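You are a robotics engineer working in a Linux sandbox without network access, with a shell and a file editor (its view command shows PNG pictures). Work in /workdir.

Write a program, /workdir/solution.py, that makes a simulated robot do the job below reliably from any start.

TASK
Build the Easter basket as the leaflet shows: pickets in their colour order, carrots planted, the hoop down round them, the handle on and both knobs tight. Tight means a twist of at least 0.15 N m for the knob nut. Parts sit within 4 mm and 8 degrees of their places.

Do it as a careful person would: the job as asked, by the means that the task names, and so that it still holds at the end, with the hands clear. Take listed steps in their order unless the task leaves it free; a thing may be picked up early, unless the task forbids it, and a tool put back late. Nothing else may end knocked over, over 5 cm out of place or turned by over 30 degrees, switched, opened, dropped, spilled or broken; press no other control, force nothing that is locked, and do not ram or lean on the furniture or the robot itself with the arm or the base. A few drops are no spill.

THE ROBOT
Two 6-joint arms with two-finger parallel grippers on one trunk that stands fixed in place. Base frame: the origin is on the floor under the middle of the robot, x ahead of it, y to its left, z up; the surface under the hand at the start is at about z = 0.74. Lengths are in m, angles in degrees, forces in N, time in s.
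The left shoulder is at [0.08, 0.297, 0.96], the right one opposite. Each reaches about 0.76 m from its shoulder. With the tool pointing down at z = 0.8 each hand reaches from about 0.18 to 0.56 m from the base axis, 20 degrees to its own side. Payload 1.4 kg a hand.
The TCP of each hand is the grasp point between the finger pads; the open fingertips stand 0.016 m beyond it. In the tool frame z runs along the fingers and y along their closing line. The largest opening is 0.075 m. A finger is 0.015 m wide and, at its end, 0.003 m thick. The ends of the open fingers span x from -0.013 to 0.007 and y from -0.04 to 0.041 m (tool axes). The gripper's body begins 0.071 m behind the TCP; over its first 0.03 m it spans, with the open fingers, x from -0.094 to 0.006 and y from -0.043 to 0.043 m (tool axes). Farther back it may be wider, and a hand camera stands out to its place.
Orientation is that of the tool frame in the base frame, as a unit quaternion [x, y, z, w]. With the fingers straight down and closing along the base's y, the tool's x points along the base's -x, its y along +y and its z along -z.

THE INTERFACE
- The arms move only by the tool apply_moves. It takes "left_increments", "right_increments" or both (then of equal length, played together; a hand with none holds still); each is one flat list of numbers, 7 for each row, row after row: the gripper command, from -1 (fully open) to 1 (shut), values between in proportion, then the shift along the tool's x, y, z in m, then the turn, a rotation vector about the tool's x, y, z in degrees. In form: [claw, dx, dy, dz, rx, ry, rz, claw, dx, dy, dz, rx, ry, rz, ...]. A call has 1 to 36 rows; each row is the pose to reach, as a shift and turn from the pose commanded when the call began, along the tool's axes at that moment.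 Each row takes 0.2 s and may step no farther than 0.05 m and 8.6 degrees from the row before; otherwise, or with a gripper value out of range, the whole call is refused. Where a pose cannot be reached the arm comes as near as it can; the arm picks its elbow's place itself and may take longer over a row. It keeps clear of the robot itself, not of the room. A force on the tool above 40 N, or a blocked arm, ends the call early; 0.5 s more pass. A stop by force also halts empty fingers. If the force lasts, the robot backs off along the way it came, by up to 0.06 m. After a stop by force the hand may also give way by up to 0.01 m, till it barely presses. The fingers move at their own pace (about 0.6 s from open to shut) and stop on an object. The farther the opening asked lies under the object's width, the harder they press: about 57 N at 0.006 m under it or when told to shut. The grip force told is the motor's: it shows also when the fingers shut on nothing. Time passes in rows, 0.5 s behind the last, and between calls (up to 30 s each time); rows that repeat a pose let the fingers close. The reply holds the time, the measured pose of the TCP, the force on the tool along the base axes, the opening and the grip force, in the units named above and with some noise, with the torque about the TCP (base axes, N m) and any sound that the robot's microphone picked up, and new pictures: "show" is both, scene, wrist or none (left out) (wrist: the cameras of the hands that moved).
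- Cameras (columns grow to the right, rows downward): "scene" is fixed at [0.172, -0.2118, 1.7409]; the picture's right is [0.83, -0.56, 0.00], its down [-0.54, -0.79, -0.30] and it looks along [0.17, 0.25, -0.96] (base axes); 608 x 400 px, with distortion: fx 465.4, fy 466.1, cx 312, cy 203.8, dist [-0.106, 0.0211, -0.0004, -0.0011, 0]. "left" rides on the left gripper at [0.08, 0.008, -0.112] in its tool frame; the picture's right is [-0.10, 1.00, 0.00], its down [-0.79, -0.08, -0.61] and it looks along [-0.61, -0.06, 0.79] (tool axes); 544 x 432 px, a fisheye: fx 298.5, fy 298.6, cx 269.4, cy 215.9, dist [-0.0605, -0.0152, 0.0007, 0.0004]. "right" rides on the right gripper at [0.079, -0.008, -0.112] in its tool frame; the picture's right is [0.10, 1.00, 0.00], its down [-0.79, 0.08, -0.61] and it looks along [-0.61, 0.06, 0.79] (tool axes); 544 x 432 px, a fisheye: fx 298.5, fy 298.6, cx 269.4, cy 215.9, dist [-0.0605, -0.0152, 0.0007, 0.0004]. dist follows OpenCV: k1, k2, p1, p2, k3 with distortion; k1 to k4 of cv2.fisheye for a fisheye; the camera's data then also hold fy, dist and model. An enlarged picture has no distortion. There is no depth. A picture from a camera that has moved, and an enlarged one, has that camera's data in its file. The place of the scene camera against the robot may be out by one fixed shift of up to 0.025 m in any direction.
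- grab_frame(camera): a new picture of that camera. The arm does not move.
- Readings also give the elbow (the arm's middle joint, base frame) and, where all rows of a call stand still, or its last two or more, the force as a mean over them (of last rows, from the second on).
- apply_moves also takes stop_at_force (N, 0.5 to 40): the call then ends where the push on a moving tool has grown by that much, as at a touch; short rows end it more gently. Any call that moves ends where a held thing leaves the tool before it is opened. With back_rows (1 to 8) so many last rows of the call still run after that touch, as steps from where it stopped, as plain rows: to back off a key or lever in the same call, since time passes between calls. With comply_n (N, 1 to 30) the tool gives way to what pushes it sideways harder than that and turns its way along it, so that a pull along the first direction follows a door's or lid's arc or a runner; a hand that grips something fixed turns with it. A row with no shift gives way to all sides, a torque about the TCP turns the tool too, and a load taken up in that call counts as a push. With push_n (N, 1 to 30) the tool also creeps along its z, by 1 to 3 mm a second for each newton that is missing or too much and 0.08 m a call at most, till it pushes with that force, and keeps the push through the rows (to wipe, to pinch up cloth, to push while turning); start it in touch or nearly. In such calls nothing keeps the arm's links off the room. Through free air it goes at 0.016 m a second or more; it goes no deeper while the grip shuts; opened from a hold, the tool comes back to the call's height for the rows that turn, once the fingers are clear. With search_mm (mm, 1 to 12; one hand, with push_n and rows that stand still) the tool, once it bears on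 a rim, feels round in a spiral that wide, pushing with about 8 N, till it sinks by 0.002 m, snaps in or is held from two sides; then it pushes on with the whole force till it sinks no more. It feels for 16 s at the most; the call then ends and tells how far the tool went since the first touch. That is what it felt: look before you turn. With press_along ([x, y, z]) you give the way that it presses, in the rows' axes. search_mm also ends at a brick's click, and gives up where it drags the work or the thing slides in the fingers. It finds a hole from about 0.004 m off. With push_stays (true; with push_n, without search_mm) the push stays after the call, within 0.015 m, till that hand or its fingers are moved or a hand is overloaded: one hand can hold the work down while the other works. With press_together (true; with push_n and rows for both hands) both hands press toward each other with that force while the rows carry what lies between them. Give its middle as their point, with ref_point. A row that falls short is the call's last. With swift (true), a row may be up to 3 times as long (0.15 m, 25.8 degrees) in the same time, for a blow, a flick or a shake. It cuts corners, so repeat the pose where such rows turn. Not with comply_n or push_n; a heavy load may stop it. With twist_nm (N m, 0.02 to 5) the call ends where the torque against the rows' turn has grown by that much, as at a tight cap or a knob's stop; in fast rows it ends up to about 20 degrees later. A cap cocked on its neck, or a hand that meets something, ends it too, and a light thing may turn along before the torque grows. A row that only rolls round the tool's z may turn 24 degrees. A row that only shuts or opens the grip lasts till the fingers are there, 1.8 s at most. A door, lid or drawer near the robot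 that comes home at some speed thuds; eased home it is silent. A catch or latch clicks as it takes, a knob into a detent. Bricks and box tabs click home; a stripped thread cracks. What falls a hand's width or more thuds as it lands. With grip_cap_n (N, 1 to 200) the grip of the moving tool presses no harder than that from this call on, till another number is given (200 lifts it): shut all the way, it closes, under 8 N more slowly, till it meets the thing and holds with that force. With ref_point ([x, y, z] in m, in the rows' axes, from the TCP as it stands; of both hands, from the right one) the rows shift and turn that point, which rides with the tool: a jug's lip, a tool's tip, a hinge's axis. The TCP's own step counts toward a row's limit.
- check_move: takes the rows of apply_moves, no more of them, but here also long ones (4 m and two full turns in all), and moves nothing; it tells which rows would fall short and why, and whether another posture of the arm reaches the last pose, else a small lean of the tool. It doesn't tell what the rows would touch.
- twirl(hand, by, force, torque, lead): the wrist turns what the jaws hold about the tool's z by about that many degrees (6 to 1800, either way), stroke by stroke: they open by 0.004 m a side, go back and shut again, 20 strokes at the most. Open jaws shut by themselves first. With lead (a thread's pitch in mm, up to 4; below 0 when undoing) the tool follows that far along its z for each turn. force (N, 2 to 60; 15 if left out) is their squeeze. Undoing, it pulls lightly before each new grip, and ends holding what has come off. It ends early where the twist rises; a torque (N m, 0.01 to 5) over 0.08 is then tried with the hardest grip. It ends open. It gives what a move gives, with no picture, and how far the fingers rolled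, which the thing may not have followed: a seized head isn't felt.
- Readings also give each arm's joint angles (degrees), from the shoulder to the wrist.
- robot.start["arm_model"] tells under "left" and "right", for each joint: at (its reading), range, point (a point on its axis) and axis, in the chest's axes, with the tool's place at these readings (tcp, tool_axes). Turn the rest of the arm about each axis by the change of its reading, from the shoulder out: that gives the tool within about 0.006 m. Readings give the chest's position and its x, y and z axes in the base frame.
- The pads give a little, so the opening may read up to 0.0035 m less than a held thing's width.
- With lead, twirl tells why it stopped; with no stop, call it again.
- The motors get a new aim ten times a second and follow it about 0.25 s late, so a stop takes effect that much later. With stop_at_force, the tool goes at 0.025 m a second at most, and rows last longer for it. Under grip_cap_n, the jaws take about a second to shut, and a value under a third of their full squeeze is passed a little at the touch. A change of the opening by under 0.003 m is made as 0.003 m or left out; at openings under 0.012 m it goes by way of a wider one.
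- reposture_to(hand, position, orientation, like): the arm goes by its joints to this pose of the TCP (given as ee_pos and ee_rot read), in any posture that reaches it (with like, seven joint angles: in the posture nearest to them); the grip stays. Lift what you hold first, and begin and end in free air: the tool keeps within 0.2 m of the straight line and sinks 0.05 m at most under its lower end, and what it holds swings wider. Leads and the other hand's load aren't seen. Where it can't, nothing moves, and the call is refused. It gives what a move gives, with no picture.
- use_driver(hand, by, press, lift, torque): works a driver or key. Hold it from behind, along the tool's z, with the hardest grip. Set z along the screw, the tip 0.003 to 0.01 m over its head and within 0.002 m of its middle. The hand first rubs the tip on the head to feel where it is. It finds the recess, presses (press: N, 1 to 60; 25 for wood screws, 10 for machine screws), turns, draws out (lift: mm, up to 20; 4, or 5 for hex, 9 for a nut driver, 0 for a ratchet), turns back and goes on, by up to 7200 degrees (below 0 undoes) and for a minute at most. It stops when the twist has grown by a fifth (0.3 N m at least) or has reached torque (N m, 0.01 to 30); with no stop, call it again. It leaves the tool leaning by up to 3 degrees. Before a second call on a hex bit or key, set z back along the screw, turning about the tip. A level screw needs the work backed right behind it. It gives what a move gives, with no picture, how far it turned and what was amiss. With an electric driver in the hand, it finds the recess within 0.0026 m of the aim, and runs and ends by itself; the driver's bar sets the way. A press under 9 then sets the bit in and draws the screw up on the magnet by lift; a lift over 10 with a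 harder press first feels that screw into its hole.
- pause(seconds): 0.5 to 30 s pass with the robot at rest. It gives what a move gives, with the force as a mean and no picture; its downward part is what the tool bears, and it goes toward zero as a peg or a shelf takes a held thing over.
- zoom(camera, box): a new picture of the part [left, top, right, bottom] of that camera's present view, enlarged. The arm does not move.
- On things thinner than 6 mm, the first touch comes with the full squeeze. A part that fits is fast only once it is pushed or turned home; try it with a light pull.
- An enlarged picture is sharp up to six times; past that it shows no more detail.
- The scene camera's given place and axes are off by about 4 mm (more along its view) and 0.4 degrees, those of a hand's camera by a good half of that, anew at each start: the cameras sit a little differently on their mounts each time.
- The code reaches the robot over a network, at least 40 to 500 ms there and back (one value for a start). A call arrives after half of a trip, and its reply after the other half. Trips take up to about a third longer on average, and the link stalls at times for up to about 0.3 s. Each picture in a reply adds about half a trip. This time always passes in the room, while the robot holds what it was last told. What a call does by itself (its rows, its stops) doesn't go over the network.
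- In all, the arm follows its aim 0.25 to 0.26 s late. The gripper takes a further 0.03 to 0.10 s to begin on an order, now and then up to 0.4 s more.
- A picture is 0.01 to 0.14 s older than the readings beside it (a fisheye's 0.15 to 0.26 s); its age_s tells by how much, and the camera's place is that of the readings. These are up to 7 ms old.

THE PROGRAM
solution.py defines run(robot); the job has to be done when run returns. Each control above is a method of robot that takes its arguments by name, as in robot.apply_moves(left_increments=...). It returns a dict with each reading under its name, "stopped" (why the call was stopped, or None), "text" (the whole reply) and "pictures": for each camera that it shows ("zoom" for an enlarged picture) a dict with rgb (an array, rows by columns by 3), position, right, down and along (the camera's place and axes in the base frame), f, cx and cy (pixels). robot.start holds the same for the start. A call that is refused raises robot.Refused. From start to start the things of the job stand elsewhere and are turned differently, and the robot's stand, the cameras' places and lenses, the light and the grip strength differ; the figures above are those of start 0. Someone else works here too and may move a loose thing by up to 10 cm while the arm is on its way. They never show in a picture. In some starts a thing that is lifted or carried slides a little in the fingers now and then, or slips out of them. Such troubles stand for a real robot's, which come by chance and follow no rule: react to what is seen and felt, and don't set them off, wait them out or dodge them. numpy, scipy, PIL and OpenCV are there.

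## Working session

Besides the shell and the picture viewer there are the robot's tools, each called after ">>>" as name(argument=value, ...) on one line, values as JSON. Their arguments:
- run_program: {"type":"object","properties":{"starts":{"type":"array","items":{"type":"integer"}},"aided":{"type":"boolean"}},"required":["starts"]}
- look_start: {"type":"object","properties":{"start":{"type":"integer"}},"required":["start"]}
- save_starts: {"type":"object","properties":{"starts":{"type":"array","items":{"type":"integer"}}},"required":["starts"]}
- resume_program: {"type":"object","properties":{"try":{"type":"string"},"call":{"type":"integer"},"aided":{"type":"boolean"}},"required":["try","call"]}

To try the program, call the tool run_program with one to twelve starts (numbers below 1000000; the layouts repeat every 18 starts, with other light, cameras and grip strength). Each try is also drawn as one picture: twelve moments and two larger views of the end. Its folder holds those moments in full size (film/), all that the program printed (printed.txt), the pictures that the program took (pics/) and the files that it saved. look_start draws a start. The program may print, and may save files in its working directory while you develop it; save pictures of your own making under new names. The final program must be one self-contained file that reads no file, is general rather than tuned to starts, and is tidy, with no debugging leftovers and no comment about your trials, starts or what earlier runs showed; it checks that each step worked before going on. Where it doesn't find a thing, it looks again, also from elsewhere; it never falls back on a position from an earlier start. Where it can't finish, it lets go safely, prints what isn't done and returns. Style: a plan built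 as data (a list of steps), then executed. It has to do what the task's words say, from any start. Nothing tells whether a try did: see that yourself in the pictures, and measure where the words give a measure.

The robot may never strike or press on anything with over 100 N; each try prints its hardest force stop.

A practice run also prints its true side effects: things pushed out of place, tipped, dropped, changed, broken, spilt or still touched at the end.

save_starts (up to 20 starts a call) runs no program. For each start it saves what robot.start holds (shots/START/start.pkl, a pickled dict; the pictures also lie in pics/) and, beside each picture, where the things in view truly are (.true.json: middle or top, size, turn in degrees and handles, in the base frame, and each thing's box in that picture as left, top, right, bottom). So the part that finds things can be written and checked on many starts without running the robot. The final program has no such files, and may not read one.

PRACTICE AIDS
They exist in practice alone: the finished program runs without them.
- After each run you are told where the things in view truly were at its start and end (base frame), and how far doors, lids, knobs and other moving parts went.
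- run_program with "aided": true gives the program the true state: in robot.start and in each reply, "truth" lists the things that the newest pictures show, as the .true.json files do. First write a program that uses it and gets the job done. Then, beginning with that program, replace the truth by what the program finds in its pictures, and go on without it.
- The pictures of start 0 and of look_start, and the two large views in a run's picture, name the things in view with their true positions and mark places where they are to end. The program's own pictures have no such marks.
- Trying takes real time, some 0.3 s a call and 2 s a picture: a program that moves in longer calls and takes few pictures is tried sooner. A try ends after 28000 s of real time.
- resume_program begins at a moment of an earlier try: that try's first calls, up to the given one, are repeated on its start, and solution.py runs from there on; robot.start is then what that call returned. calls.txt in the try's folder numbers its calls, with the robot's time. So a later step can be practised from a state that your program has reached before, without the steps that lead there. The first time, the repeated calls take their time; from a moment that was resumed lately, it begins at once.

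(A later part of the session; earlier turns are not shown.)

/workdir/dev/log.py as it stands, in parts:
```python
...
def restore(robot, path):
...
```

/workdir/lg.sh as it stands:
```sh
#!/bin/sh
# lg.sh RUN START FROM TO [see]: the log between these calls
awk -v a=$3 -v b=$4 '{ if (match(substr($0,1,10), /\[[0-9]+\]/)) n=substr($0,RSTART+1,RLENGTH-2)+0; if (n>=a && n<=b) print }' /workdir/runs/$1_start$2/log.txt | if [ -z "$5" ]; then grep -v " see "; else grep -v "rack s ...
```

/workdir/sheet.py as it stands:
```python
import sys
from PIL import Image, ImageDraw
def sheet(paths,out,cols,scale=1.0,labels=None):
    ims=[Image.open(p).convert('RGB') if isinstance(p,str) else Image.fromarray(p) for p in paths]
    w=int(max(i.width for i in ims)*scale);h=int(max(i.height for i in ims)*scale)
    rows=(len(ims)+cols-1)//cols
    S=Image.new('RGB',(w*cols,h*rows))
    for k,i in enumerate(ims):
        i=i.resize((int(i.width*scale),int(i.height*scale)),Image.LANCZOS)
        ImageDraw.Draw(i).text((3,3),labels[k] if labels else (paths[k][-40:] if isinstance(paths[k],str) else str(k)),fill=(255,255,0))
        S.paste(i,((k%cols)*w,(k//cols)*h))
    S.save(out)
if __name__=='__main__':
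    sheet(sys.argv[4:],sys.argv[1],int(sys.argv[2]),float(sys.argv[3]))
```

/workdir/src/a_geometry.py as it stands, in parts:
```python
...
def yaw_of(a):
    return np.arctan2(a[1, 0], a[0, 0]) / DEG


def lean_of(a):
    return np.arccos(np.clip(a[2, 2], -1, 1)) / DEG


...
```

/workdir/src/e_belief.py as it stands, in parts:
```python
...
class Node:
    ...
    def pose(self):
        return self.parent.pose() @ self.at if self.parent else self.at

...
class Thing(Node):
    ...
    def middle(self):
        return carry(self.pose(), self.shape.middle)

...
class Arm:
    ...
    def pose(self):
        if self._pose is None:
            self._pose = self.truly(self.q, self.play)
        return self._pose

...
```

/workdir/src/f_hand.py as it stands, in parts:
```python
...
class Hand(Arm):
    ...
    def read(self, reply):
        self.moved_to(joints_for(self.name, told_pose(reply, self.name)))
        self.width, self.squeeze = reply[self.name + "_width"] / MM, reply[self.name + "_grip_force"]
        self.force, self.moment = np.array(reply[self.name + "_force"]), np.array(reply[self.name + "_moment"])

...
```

```bash
cd /workdir; cat src/f_hand.py; cat dev/log.py | head -80
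```

```text
# ---------------------------------------------------------------- moving

class Trouble(Exception):
    """A step did not go as meant; it may be tried again."""


class Stopped(Trouble):
    """The robot ended a move early."""


class Cornered(Stopped):
    """The arm has come up against the robot's own body."""


def told_pose(reply, hand):
    return pose(Rotation.from_quat(reply[hand + "_ee_rot"]).as_matrix(), reply[hand + "_ee_pos"])


class Hand(Arm):
    """An arm with its gripper, led so that the friction of its joints is made up for."""

    FRICTION = np.array([0.25, 0.33, 0.48, 0.55, 0.49, 0.39])
    FRICTION_PER_LOAD = np.array([0, 0.06, 0, 0, 0, 0])
    STIFFNESS = np.array([80, 80, 80, 10, 10, 10]) * DEG

    def __init__(self, cell, name, reply):
        super().__init__(cell.belief, name, joints_for(name, told_pose(reply, name)))
        self.cell, self.aim, self.opening = cell, told_pose(reply, name), 75.0
        self.lead = np.array([-self.FRICTION, self.FRICTION]) + (0, -0.05, -0.15, 0, 0, 0)
        self.side = 1 if name == "left" else -1
        self.grasp, self.failures = None, 0
        self.read(reply)

    def read(self, reply):
        self.moved_to(joints_for(self.name, told_pose(reply, self.name)))
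        self.width, self.squeeze = reply[self.name + "_width"] / MM, reply[self.name + "_grip_force"]
        self.force, self.moment = np.array(reply[self.name + "_force"]), np.array(reply[self.name + "_moment"])

    def held(self):
        return next((t for t in self.cell.things if t.parent is self), None)

    def holds(self, grasp):
        return grasp.holding[0] < self.width < grasp.holding[1] and self.squeeze > 4

    def body(self, opening=None):
        parts = [(hand_shape(round(self.width if opening is None else opening)), np.eye(4))]
        return Body(parts + [(t.shape, inverse(self.pose()) @ t.pose()) for t in self.cell.riders(self)])

    def skin(self):
        """Points on the hand and round the forearm."""
        elbow, wrist = (frame[:3, 3] for frame in links(self.name, self.q)[2:4])
        forearm = np.linspace(elbow, wrist, 8)[:, None] + block((-1, 1), (-1, 1), (-1, 1)) * 25 * MM
        return np.vstack([carry(self.pose(), hand_shape(round(self.width)).skin), *forearm])

    def slack(self, tools):
        """Degrees left to the nearest joint limit at these true poses."""
        offset, footing = self.error.reshape(-1, 6)[[0, 4]] * self.spread[[0, 4]]
        return slack_of(joints_for(self.name, shift(*-footing[:3]) @ tools) - offset)

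    def room(self, body, tool, cloud, enough=30 * MM, floor=TABLE):
        """How far the hand at that pose, and the end of its forearm, stay from the cloud and the table.

        The robot guards its trunk by the motors' readings, so the pose that these would tell must be clear of it, too.
        """
        frames = links(self.name, joints_for(self.name, tool))
        forearm = np.linspace(frames[3][:3, 3], frames[2][:3, 3], 6)[:3]
        near = cloud[cloud[:, 2] > forearm[:, 2].min() - 40 * MM - enough]
        apart = np.linalg.norm(near[:, None] - forearm, axis=-1).min(initial=1.0)
        rooms = [body.clearance(tool, cloud, enough, floor), apart - 40 * MM]
        if tool[0, 3] < 0.33:
            rooms.append(body.clearance(tool_at(self.name, self.reading_for(tool)), self.cell.trunk.shape.skin, enough, -1))
        return min(rooms)

    def burden(self):
        """Where in tool axes the weight of what is held acts, and that weight."""
        solids = [(solid.weight, carry(inverse(self.pose()) @ t.pose(), solid.middle))
                  for t in self.cell.riders(self) for solid in t.shape.solids]
        total = sum(weight for weight, _ in solids)
        return sum((weight / total * at for weight, at in solids), np.zeros(3)), total

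    def aims(self, path, press):
        """The commands that bring the joints through these readings, and the way each joint goes last."""
        self.load = middle, weight = self.burden()
        rest, way, aims = self.q.copy(), np.zeros(6), []
        for q, down in zip(path, np.broadcast_to(press, len(path))):
            moves = abs(q - rest) > 0.025
            way, rest = np.where(moves, np.sign(q - rest), way), np.where(moves, q, rest)
            load = np.r_[0, 0, weight - down, np.cross(tool_at(self.name, q)[:3, :3] @ middle, (0, 0, weight))]
            strain = levers(self.name, q) @ load / self.STIFFNESS
            friction = (self.lead[1] - self.lead[0]) / 2 + self.FRICTION_PER_LOAD * abs(self.weight_on_joints(q))
            aims.append(tool_at(self.name, rest + strain + self.lead.mean(0) + way * friction))
        return aims, way

    def send(self, aims, opening=None, **options):
        """Command these poses, one row each."""
        todo, self.opening = list(aims), self.opening if opening is None else opening
        longest = np.array([0.048, 8.3 * DEG]) * (3 if options.get("swift") else 1)
        while todo:
            rows, last = [], np.zeros(6)
            while todo and len(rows) < 36 * 7 and np.linalg.norm(last[3:]) < 179 * DEG - longest[1]:
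                step = gap(self.aim, todo[0])
                size = max(*np.linalg.norm((step - last).reshape(2, 3), axis=1) / longest, 1)
                last = last + (step - last) / size
                todo = todo if size > 1 else todo[1:]
                rows += [1 - self.opening / 37.5, *last[:3], *last[3:] / DEG]
            reply = self.cell.call("apply_moves", **{self.name + "_increments": [float(v) for v in rows]}, **options)
            self.aim = nudged(self.aim, last)
            behind = np.linalg.norm(gap(self.aim, tool_at(self.name, self.q)).reshape(2, 3), axis=1)
            if reply["stopped"] or "short" in reply["text"] or (behind > (70 * MM, 15 * DEG)).any():
                self.aim = tool_at(self.name, self.q)
                if "commanded pose is now" not in reply["text"]:
                    self.begin_anew()
                reason = Cornered if "robot's body" in reply["text"] else Stopped
                raise reason(f"the {self.name} arm stopped: {reply['stopped'] or 'it fell short'}")

    def begin_anew(self):
        """Make the present pose the commanded one."""
        turned = Rotation.from_matrix(self.aim[:3, :3]).as_quat()
        self.cell.call("reposture_to", hand=self.name, position=self.aim[:3, 3].tolist(), orientation=turned.tolist())

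    def sidestep(self):
        """Get a little away from the robot's own body, to the side that has the most room."""
        body, cloud = self.body(), self.cell.cloud(self)
        steps = [shift(*unit(np.array(way)) * 10 * MM) for way in itertools.product((0, 1), (-1, 0, 1), (0, 1)) if any(way)]
        for step in sorted(steps, key=lambda step: -self.room(body, step @ self.pose(), cloud)):
            with contextlib.suppress(Cornered):
                return self.send([step @ self.aim])

    def follow(self, path, opening=None, free=False, press=0.0, **options):
        """Go through these joint readings, pressing down with a force; in free air, learn from what is missing at the end."""
        if slack_of(np.array(path)).min() < min(-2, slack_of(self.q) - 0.5):
            raise Trouble("out of reach")
        (aims, way), moved = self.aims(path, press), abs(path[-1] - self.q) > 0.5
        try:
            self.send(aims, opening, **options)
        except Cornered:
            self.sidestep()
            raise
        if abs(path[-1] - self.q).max() > 8:
            self.ease()
            raise Stopped(f"the {self.name} arm is held back")
        if free:
            self.lead += np.clip(path[-1] - self.q, -0.4, 0.4) * moved * np.where([way < 0, way > 0], 0.3, 0.1)

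    def line(self, target, stride):
        """Joint readings along a straight line to a true pose, that far apart."""
        start = self.pose()
        step = gap(start, target)
        n = int(max(np.linalg.norm(step[:3]), np.linalg.norm(step[3:]) * 0.15) / stride) + 1
        play = np.clip(self.play + (self.reading_for(target, self.play) - self.q) / 0.15, -1, 1)
        return [self.reading_for(blend(start, target, k / n), play) for k in range(1, n + 1)]

    def sweep(self, tools, **options):
        """Go through these true poses, one to a row."""
        path, play = [self.q], self.play
        for tool in tools:
            play = np.clip(play + (self.reading_for(tool, play) - path[-1]) / 0.15, -1, 1)
            path.append(self.reading_for(tool, play))
        self.follow(path[1:], **options)

    def glide(self, target, stride=6 * MM, free=False, **options):
        self.follow(self.line(target, stride), free=free, **options)

    def grip(self, opening, **options):
        self.send([self.aim], opening, **options)

    def ease(self):
        """Stop pressing on whatever is touched."""
        self.follow([self.q])

    def raised(self, tool, height):
        """That much higher, with the fingers swung outward or inward as far as the reach asks."""
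        out = unit((tool[:3, 3] - SHOULDER_AT[self.name]) * (1, 1, 0))
        tools = np.array([pose(turn(np.cross(out, (0, 0, a * DEG))) @ tool[:3, :3], tool[:3, 3] + (0, 0, height))
                          for a in sorted(range(-30, 70, 2), key=abs)])
        slack = self.slack(tools)
        return tools[np.argmax(slack >= min(3, slack.max()))]

    def detours(self, target):
        """Lists of poses by which the hand might get to the target, the plainest first."""
        start, rng = self.pose(), np.random.default_rng(0)
        ends = sorted((start[2, 3], target[2, 3]))
        yield [target]
        for top in (ends[0] + 0.03, ends[0] + 0.06, *(ends[1] + np.array([0.02, 0.04, 0.07, 0.1, 0.13, 0.16, 0.2]))):
            up, down = ([self.raised(end, h) for h in np.linspace(0, top - end[2, 3], int((top - end[2, 3]) / 0.03) + 2)[1:]]
                        if top > end[2, 3] else [] for end in (start, target))
            yield up + down[::-1] + [target]
        for _ in range(150):
            up, down = ([self.raised(shift(*aside * part) @ end, rise * part) for part in (0.3, 1)]
                        for end, aside, rise in zip((start, target), rng.normal(size=(2, 2)) * 0.04, rng.uniform(0.03, 0.2, 2)))
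            yield up + down[::-1] + [target]

    def level_ways(self, target):
        """The detours that keep the held thing upright, in steps so short that it stays so between them."""
        for vias in self.detours(target):
            if all(lean_of(via @ self.held().at) < 2.5 for via in vias):
                yield [blend(a, b, k / 12) for a, b in zip([self.pose()] + vias, vias) for k in range(1, 13)]

    def route(self, target, opening=None):
        """Joint readings, one to a row, of a way to the target that keeps clear of everything; slow for the laden base."""
        body, cloud, laden = self.body(max(self.width, opening or 0)), self.cell.cloud(self), len(self.cell.riders(self)) > 1
        ends = [(end[:3, 3], self.room(body, end, cloud)) for end in (self.pose(), target)]
        swing = max(0.12, np.linalg.norm(body.corners[body.corners[:, 2] > -0.05], axis=1).max())

        def rows(widening, vias):
            path, here = [], self.q
            for via in vias:
                there, part = self.reading_for(via), 0.0
                if slack_of(there) < -1.5:
                    return None
                sweep = np.linalg.norm(gap(tool_at(self.name, here), tool_at(self.name, there)).reshape(2, 3), axis=1) @ (1, swing)
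                while part < 1:
                    tool = self.truly(here + (there - here) * part, self.play)
                    room = self.room(body, tool, cloud, 50 * MM)
                    if room < min(14 * MM, *(min(0.7 * c, c) - MM + widening * np.linalg.norm(tool[:3, 3] - p) for p, c in ends)):
                        return None
                    stride = 5 * MM if laden else max(0.8 * room, 6 * MM)
                    part = min(1, part + min(stride / (sweep + 1e-6), 7 / (abs(there - here).max() + 1e-6)))
                    path.append(here + (there - here) * part)
                here = there
            return path

        ways = (rows(widening, vias) for widening in (0.15, 0.07, 0.02) for vias in self.detours(target))
        if laden:
            ways = itertools.chain((rows(0.07, vias) for vias in self.level_ways(target)), ways)
        path = next(filter(None, ways), None)
        if path is None:
            raise Trouble("no free way")
        return path

    def travel(self, target, opening=None):
        if opening is not None and opening < self.width - 20:
            self.grip(opening)
        path = self.route(target, opening)
        self.follow(path + path[-1:], opening, free=True)

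    def park(self):
        rest = shift(0.25, 0.45 * self.side, 1.0) @ grasp_frame(30 * self.side)
        if np.linalg.norm(gap(self.pose(), rest)[:3]) > 0.05:
            self.travel(rest)

def status(hand, tag, target=None):
    r = hand.cell.robot.last
    e = '' if target is None else 'err %s' % np.r_[(hand.pose()[:3, 3] - target[:3, 3]) / MM, gap(target, hand.pose())[3:] / DEG].round(1)
    print('[%d] t%.0f' % (hand.cell.robot.n, r['clock']), hand.name[0], tag, e, 'F', hand.force, 'M', hand.moment, 'w %.1f' % hand.width, hand.squeeze)
def _wrap(cls, name, before=None, after=None):
    old = getattr(cls, name)
    def new(self, *a, **k):
        if before: before(self, *a, **k)
        out = old(self, *a, **k)
        if after: after(self, *a, **k)
        return out
    setattr(cls, name, new)
def _gd(g):
    R = g.at[:3, :3] @ DOWN[:3, :3].T
    return 'tilt %.0f%s' % (lean_of(R), ' rough' * g.rough)
_wrap(Hand, 'glide', after=lambda h, t, *a, **k: status(h, 'glide z%.1f' % (t[2, 3] / MM - 740), t))
_wrap(Hand, 'travel', after=lambda h, t, *a, **k: status(h, 'travel %s' % t[:3, 3].round(3), t))
_wrap(Hand, 'grip', after=lambda h, o, **k: status(h, 'grip %.0f' % o))
_wrap(Handler, 'take', before=lambda s, h, t, g, v: print('== TAKE', h.name, t.name, _gd(g), t.pose()[:3, 3].round(3)))
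_wrap(Handler, 'lower', before=lambda s, h, t, seat, v: print('== LOWER', h.name, t.name, seat.host and seat.host.name, seat.pose()[:3, 3].round(3)),
      after=lambda s, h, t, seat, v: print('   miss', np.round(seat.miss(t), 1)))
_wrap(Hand, 'sweep', after=lambda h, t, *a, **k: status(h, 'sweep %d' % len(t), t[-1]))
_wrap(Handler, 'stroke', after=lambda s, h, t, d: print('   stroke', d, 'h %.1f' % t.seat.miss(t).height, 'base', (s.base.pose()[:2, 3] / MM).round(1), '%.1f' % yaw_of(s.base.pose())))
_wrap(Handler, 'approach', before=lambda s, h, t, g, v, **k: t.seat and t.seat.spin and print('== TIGHTEN', h.name, _gd(g)))
_na = Seat.next_aim
def _next_aim(s, blocked):
    a = _na(s, blocked)
    if blocked: print('   BLOCKED', len(blocked), blocked[-1].round(1), 'aim', a.round(1))
    return a
Seat.next_aim = _next_aim
_wrap(Builder, 'inspect', before=lambda s, **k: print('== INSPECT'), after=lambda s, **k: print('   worst', np.abs([g.miss(t) for g, t in s.fitted.items()]).max(0).round(1), 'carrots', [round(g.miss(t).lean, 1) for g, t in s.fitted.items() if t in s.carrots], np.round([s.overhang(p) for p in s.pickets], 1) if len(s.fitted) == 11 else ''))
_wrap(Handler, 'straighten', before=lambda s, t: print('== NUDGE', t.name, '%.1f' % (-t.seat.miss(t).lean if t in s.carrots else s.overhang(t))), after=lambda s, t: print('   now %.1f' % s.overhang(t)))
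_wrap(Handler, 'swing_out', before=lambda s, t: print('== SWING', t.middle().round(3), '%.0f' % yaw_of(t.pose())), after=lambda s, t: print('   swung to', t.middle().round(3), '%.0f' % yaw_of(t.pose())))
_wrap(Hand, 'sidestep', before=lambda h: print('== SIDESTEP'))
_cw = Finder.call_witness
def _call_witness(s, *a):
    h = _cw(s, *a)
    if not h: print('== NO WITNESS')
    return h
Finder.call_witness = _call_witness
_wrap(Finder, 'locate', before=lambda s, t: print('== LOCATE', t.name, t.middle().round(3)), after=lambda s, t: print('   found at', t.middle().round(3), 'lean %.0f' % lean_of(t.pose()), 'askew' * t.askew, 'low %.1f' % (t.corners()[:, 2].min() / MM - 740)))
_wrap(Builder, 'dig_out', before=lambda s, t: (checkpoint(s), print('== DIG', t.name)))
class _P(pickle.Pickler):
    def persistent_id(s, o):
        if isinstance(o, Rec): return 'Rec!'
        if isinstance(o, type) and globals().get(o.__name__) is o and o.__module__ == Cell.__module__: return o.__name__
class _Any:
    def __new__(c, *a): return object.__new__(c)
class _U(pickle.Unpickler):
    def persistent_load(s, n): return None if n == 'Rec!' else _Any if n == 'Step' else globals()[n]
def checkpoint(job):
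    os.makedirs('cp', exist_ok=True)
    with open('cp/%d.pkl' % job.cell.robot.n, 'wb') as f: _P(f).dump((job, job.cell.robot.n))
    print('CHECKPOINT', job.cell.robot.n, 'fitted', len(job.fitted), 'real %.0f' % (time.time() - job.cell.robot.t0))
def restore(robot, path):
    job, n = _U(open(path, 'rb')).load(); job.cell.robot = Rec(robot); job.cell.robot.n = n
    fresh = kinds()
    for name, kind in job.cell.kinds.items(): kind.__dict__.update(fresh[name].__dict__)
    for t in job.cell.things: t.__dict__.pop('shape', None)
    job.cell.trunk.at = at_mm(-10, 0, 5)
    job.plan = PLAN; job.troubles = 0
    for t in job.cell.things:
        for k in ('false_alarms', 'fallen', 'askew'): t.__dict__.setdefault(k, 0)
    for step, seats in zip(PLAN, job.seats):
        for (_, at), seat in zip(step.parts, seats):
            dz = at[2] * MM - seat.at[2, 3]; seat.at[2, 3] += dz
            seat.__init__(seat.host, seat.at, kind=seat.kind, **step.seat)
            if abs(dz) > 1e-6 and seat in job.fitted: job.settle(job.fitted[seat], seat)
    for seat in job.rack_slots + job.rack_holes: seat.__init__(seat.host, seat.at, seat.levels)
    for h in job.hands:
        h.load = h.burden()
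        if h.grasp is not None and h.held(): h.grasp = min(h.held().kind.grasps, key=lambda g: abs(g.at - h.grasp.at).sum())
    return job
class Enough(Exception): pass
LIMIT = 99
def _adv(job, k):
    checkpoint(job)
    if len(job.fitted) >= LIMIT: raise Enough
_wrap(Builder, 'advance', before=_adv, after=lambda j, k: print('FITTED', *[(t.name, np.round(g.miss(t), 1)) for g, t in list(j.fitted.items())[-1:]]))
```

```bash
cd /workdir; ./lg.sh 065 1034 0 19 see | head -70; ls runs/065_start1034 runs/065_start1034/cp
```

```text
{1: np.float64(0.8155152214639538), 2: np.float64(0.8175491802410652), 6: np.float64(0.9815814647662553)}
[1] t2 l travel [0.25 0.45 1.] err [0.3 1.1 0.8 0. -0.1 -0.] F [-0.9 -0.1 -1.4] w 75.0 0.0
[2] t6 r travel [0.25 -0.45 1.] err [-1.1 3.5 0. 0.7 0. -0.2] F [2.8 -1.6 0.8] w 75.0 0.1
 [3] see s base share 0.97/0.98 n 532 moved [-2.7 -4.8 -14.5 -0.5 -0.3 0.]
 [3] see s base share 0.97/0.98 n 533 moved [8.6 -21.1 -11.1 -0.4 -0.3 8.9]
 [3] see s base share 0.97/0.98 n 533 moved [17.5 -3.8 -13.3 -0.5 -0.3 0.]
 [3] see s base share 0.91/0.98 n 534 moved [-2.9 -31.1 -14.4 -1.2 -0.7 20.4]
 [3] see s hoop share 0.89/0.89 n 369 moved [-1.8 4.9 -10.3 1.1 -0.8 -0.3]
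 [3] see s hoop share 0.22/0.39 n 415 moved [-5.4 -2.6 -10.9 -4. 2.9 -3.1]
 [3] see s hoop share 0.14/0.36 n 352 moved [-0.2 1.1 -3.4 0.1 1.6 -4.6]
 [3] see s hoop share 0.39/0.41 n 427 moved [1.1 11.8 -8.9 -0.9 0.5 8.9]
 [3] see s handle share 0.41/0.67 n 260 moved [-0.4 2.3 0.6 9.2 -0.7 0.]
 [3] see s handle share 0.43/0.71 n 251 moved [-2.8 1.7 3.7 10.1 -1.8 -0.5]
 [3] see s handle share 0.28/0.77 n 264 moved [-7.1 1.4 -1.6 -6.6 -0.1 1.9]
 [3] see s handle share 0.64/0.74 n 264 moved [15.3 0.9 1.8 -3.1 2.3 0.2]
 [3] see s knob nut share 1.00/1.00 n 78 moved [1. 1.4 -2.8 -0.3 -0.9 0.1]
 [3] see s knob nut share 1.00/1.00 n 78 moved [2.1 1.2 -1.7 1.1 -0.2 0.5]
 [3] see s knob nut share 1.00/1.00 n 78 moved [1.7 1. -2. 1. -0.2 -0.4]
 [4] see s base share 0.96/0.98 n 532 moved [-0.1 -0.1 -0.1 -0.1 0.1 -0.1]
 [4] see s hoop share 0.90/0.92 n 564 moved [0.2 -0.5 0.7 -0. -0.1 -0.1]
 [4] see s knob nut share 1.00/1.00 n 78 moved [0.1 -0. -0.2 0. -0. -0.]
 [4] see s knob nut share 1.00/1.00 n 78 moved [0.2 -0. -0.2 0. -0. 0.]
 [4] see s handle share 0.35/0.65 n 266 moved [6.4 2.9 0.1 9.8 0.6 0.5]
 [4] see s handle share 0.41/0.83 n 257 moved [-2.4 3.9 -1.6 10.6 -0.2 0.2]
 [4] see s handle share 0.28/0.91 n 260 moved [-8. 0.7 -2. -7.8 -0.1 1.8]
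 [4] see s handle share 0.42/0.65 n 267 moved [-2.6 -8. -1.9 -17.4 0.6 2.]
 [5] see s base share 0.97/0.99 n 533 moved [0. -0. -0. -0.1 0. -0.]
 [5] see s hoop share 0.90/0.94 n 564 moved [0. -0.2 0.3 -0. -0.1 -0.]
 [5] see s knob nut share 1.00/1.00 n 78 moved [0. 0. -0.1 -0. -0. -0.]
 [5] see s knob nut share 1.00/1.00 n 78 moved [0.1 0. -0.1 0. -0. 0.]
 [5] see s handle share 0.42/0.61 n 195 moved [8.8 -3. -2.3 -7.3 0.4 -0.3]
 [5] see s handle share 0.35/0.98 n 264 moved [-8.6 2. -0.9 -10.1 -0.1 2.2]
 [5] see s handle share 0.40/0.84 n 182 moved [3.8 2.1 -2.1 -5.8 0.2 -1.1]
 [5] see s handle share 0.62/0.82 n 264 moved [12.1 1.5 3.4 -2.8 2. -2.9]
[6] t13 r travel [0.3 -0.23 0.97] err [-0.8 -1.3 -3.8 0.3 0.6 0.2] F [-2.7 -0.7 -0.8] w 75.0 0.1
 [7] see r base share 0.96/0.98 n 225 moved [12.5 -13.2 -2.3 -0.8 -1. -2.7]
 [7] see r pink picket share 0.05/0.05 n 109 moved [0.4 -3.4 -2.2 12.7 -6.7 -0.5]
 [7] see r pink picket share 0.05/0.05 n 112 moved [0.1 -1.2 -0.9 14.6 -8.4 -0.8]
 [7] see r yellow picket share 0.61/0.61 n 57 moved [5.1 -12.6 -17.8 7. -7.4 -4.1]
 [7] see r yellow picket share 0.63/0.63 n 40 moved [2.1 -7.8 -5.4 14.6 -8.2 -1.3]
 [7] see r blue picket share 0.25/0.26 n 151 moved [-2.2 11.7 12.5 -7. 7.6 4.6]
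 [7] see r blue picket share 0.27/0.28 n 141 moved [-0.1 10.3 9.6 -3.9 15.1 7.8]
 [7] see r lilac picket share 0.03/0.03 n 79 moved [0.6 -3.9 -3.8 5.1 -2.3 -0.6]
 [7] see r lilac picket share 0.04/0.04 n 102 moved [-0. -2.4 -2. 4.6 -5.8 0.3]
 [7] see r pink picket share 0.59/0.59 n 124 moved [-0.9 2.2 6.7 5. -0.6 2.8]
 [7] see r pink picket share 0.60/0.60 n 120 moved [-0. 2.1 4.4 8.8 3.5 4.3]
 [7] see r yellow picket share 0.19/0.19 n 77 moved [0.2 11.3 7.3 -6.2 1.5 0.2]
 [7] see r yellow picket share 0.09/0.09 n 70 moved [0.6 8.2 5. -8.2 3.3 -1.6]
 [7] see r blue picket share 0.30/0.30 n 121 moved [1.4 4.3 3.1 -6.4 4.3 -2.7]
 [7] see r blue picket share 0.31/0.31 n 119 moved [1.4 3.6 3.5 -4.6 10.2 -5.3]
 [7] see r lilac picket share 0.97/0.97 n 81 moved [-0.6 -2.3 -2.9 -1.3 0.7 -1.]
 [7] see r hoop share 0.88/0.88 n 524 moved [4.1 -1.5 4.6 -0.2 -0.4 0.3]
 [7] see r knob nut share 1.00/1.00 n 78 moved [0.8 0.1 -1. 0.1 -0.1 0.1]
 [7] see r knob nut share 1.00/1.00 n 80 moved [-0.7 -0.1 1.2 0. 0.2 -0.]
 [7] see r handle share 0.38/0.93 n 235 moved [-5.9 3.8 20. -1.3 2.4 -0.1]
 [7] see r handle share 0.38/0.91 n 235 moved [-7.7 3.6 14.8 -1.3 1.1 -0.1]
 [7] see r handle share 0.30/0.74 n 233 moved [11.7 -0.2 16.4 6.8 4.2 -1.5]
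[8] t17 r travel [0.3 -0.04 0.97] err [0.5 -0.8 0.7 0. 0. 0.] F [-4.3 -5. -2.6] w 75.0 0.1
 [9] see r base share 0.98/1.00 n 474 moved [1.5 5.1 3. 0.1 -0.7 0.]
 [9] see r hoop share 0.92/0.93 n 521 moved [-0.1 0.2 -0.9 -0. 0. 0.1]
 [9] see r knob nut share 1.00/1.00 n 78 moved [-0.1 -0.3 0.1 0. 0. 0.]
 [9] see r knob nut share 1.00/1.00 n 78 moved [-0.6 0.2 0.5 0. 0. 0.1]
 [9] see r handle share 0.31/0.77 n 257 moved [7.9 -2.4 13. 4.3 -0.1 -2.5]
 [9] see r handle share 0.38/0.57 n 204 moved [5.5 6.1 11.1 -0.7 -1.8 -0.2]
 [9] see r handle share 0.38/0.60 n 204 moved [0.3 5.8 0.1 -0.9 0.3 -0.1]
 [9] see r handle share 0.03/0.03 n 89 moved [-15.1 -0.9 -35.6 -0.2 -3.5 14.6]
[10] t20 r travel [0.42 -0.12 0.97] err [-0.6 2.6 0.1 -0.1 0.2 -0.2] F [3.6 2.9 1.2] w 75.0 0.0
 [11] see r base share 0.89/0.90 n 573 moved [0.6 -4.8 0.1 -0.6 -0.3 -0.2]
 [11] see r pink picket share 0.03/0.03 n 114 moved [-0.1 -2.3 -0.9 7.1 -3.5 -1.8]
 [11] see r pink picket share 0.04/0.04 n 114 moved [-0.3 -1.9 -1.2 5.6 -10.5 -3.9]
runs/065_start1034:
calls.txt
cp
film
film.png
log.txt
ov
pics
printed.txt
rec.pkl
solution.py

runs/065_start1034/cp:
19.pkl
42.pkl
51.pkl
55.pkl
59.pkl
68.pkl
```

```bash
cd /workdir; grep -E "handle" runs/065_start1034/log.txt | sed 's/  */ /g' | sed -n '20,50p' | cut -c1-100; ls runs/065_start1034/ov | head -30 | tr '\n' ' '; cat > /tmp/a.py <<'E'
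exec(open('/workdir/dev/q2.py').read().split('def why')[0])
for c in (19,42):
    job=restore(R,'/workdir/runs/065_start1034/cp/%d.pkl'%c)
    for t in job.loose: P(c,t.name,t.found,t.middle().round(3),round(yaw_of(t.pose())),round(lean_of(t.pose())), t.parent and t.parent.name)
E
python3 /tmp/a.py
```

```text
 [11] see r handle share 0.20/0.50 n 201 moved [ -2.6 0.5 -13. 1.1 -2.4 -6. ]
 [11] see r handle share 0.30/0.45 n 150 moved [ -3.7 -2.8 5.6 -4. -3.5 -12.8]
 [11] see r handle share 0.15/0.38 n 264 moved [-0.8 -0.1 6.7 0.6 0.7 2.6]
 [11] see r handle share 0.76/0.90 n 125 moved [ 9.7 -2. 13.3 -3.5 2. -1.2]
 [14] see l handle share 0.30/0.36 n 130 moved [-4. -4.3 10.6 -0.4 -1.3 -0.2]
 [14] see l handle share 0.54/0.64 n 165 moved [ 2.1 -27.8 1.5 0. -0.3 -13.1]
 [18] see l handle share 0.16/0.27 n 96 moved [ 0.5 -0.5 2.1 -0. -0.2 0.2]
 [18] see l handle share 0.55/0.71 n 110 moved [ -4. -25.8 -0.1 -0. -0. -14.6]
 [22] see r handle share 0.51/0.72 n 145 moved [-4.2 9.6 -0.1 -0.2 0.1 3.9]
 [22] see r handle share 0.68/0.89 n 138 moved [-1. 13.3 -0.1 -0.1 0. 6.8]
 [24] see r handle share 0.66/0.92 n 134 moved [ 0.3 -0.1 0.1 -0. -0. 0.3]
 [24] see r handle share 0.56/0.76 n 144 moved [ 1.9 -2.6 -0.1 -0.2 -0. -2.6]
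 [26] see r handle share 0.59/0.76 n 113 moved [-0.2 -1. 0.4 -0. -0.1 -0.2]
 [26] see r handle share 0.58/0.80 n 119 moved [ 0.4 -2. -0.3 -0. 0. -1.2]
 [28] see r handle share 0.59/0.81 n 115 moved [-0.4 -0.9 -0. 0. -0.1 -0.3]
 [28] see r handle share 0.48/0.66 n 123 moved [ 6.1 -5. -0.2 -0.1 -0. -4.2]
 [32] see r handle share 0.47/0.77 n 188 moved [ 0.6 -1.6 -0.1 -0.2 0. -2.1]
 [32] see r handle share 0.49/0.74 n 175 moved [10.7 0.5 -0. -0. -0. 0.8]
 [34] see r handle share 0.22/0.30 n 178 moved [-2.3 2.1 -0.5 -0. 0.1 0.3]
 [34] see r handle share 0.58/0.93 n 176 moved [-2. 13.9 0.2 -0.1 -0. 9.9]
 [37] see r handle share 0.55/0.78 n 174 moved [-0.8 -1.4 0.2 -0.1 -0. -0.6]
 [37] see r handle share 0.56/0.88 n 174 moved [-0.9 -1.8 0.1 -0.1 -0. -1.1]
 [44] see r handle share 0.64/0.68 n 130 moved [-2.6 -2. -2.4 -0.2 0.4 -1. ]
 [44] see r handle share 0.65/0.68 n 127 moved [-14. -1.6 -0.8 -0.1 0.2 -1.5]
 [53] see r handle share 0.56/0.64 n 131 moved [-1.1 -3.3 -2.7 -0. 0.3 -0.5]
 [53] see r handle share 0.59/0.67 n 145 moved [-15.5 -1.9 -0.8 0. 0.1 -0.3]
 [57] see r handle share 0.60/0.75 n 93 moved [-6.7 -4.1 -9.5 -0.2 1.2 1. ]
 [57] see r handle share 0.62/0.70 n 92 moved [-17.6 -1.5 -4.6 0.8 0.2 1.2]
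003.jpg 004.jpg 005.jpg 007.jpg 009.jpg 011.jpg 014.jpg 016.jpg 018.jpg 022.jpg 024.jpg 026.jpg 028.jpg 032.jpg 034.jpg 036.jpg 037.jpg 039.jpg 041.jpg 044.jpg 046.jpg 048.jpg 050.jpg 053.jpg 055.jpg 057.jpg 059.jpg 061.jpg 063.jpg 065.jpg 19 base True [ 0.5   -0.002  0.816] 76 0 None
19 picket rack True [0.505 0.22  0.749] -1 0 None
19 carrot rack True [0.373 0.163 0.75 ] 89 0 None
19 hoop True [ 0.454 -0.232  0.747] -85 0 None
19 handle True [ 0.732 -0.322  0.757] -33 0 None
19 knob nut True [ 0.31  -0.147  0.752] 0 0 None
19 knob nut True [0.294 0.105 0.751] 0 0 None
42 base True [ 0.401 -0.025  0.848] 88 4 right
42 picket rack True [0.509 0.219 0.749] -1 0 None
42 carrot rack True [0.377 0.163 0.75 ] 90 0 None
42 hoop True [ 0.458 -0.233  0.746] -85 0 None
42 handle True [ 0.745 -0.303  0.757] -21 0 None
42 knob nut True [ 0.314 -0.148  0.752] 0 0 None
42 knob nut True [0.298 0.104 0.751] 0 0 None
```

```bash
cd /workdir; python3 sheet.py v/a.png 2 1.0 runs/065_start1034/ov/004.jpg runs/065_start1034/ov/007.jpg runs/065_start1034/ov/009.jpg runs/065_start1034/ov/011.jpg
```

```text
(no output)
```

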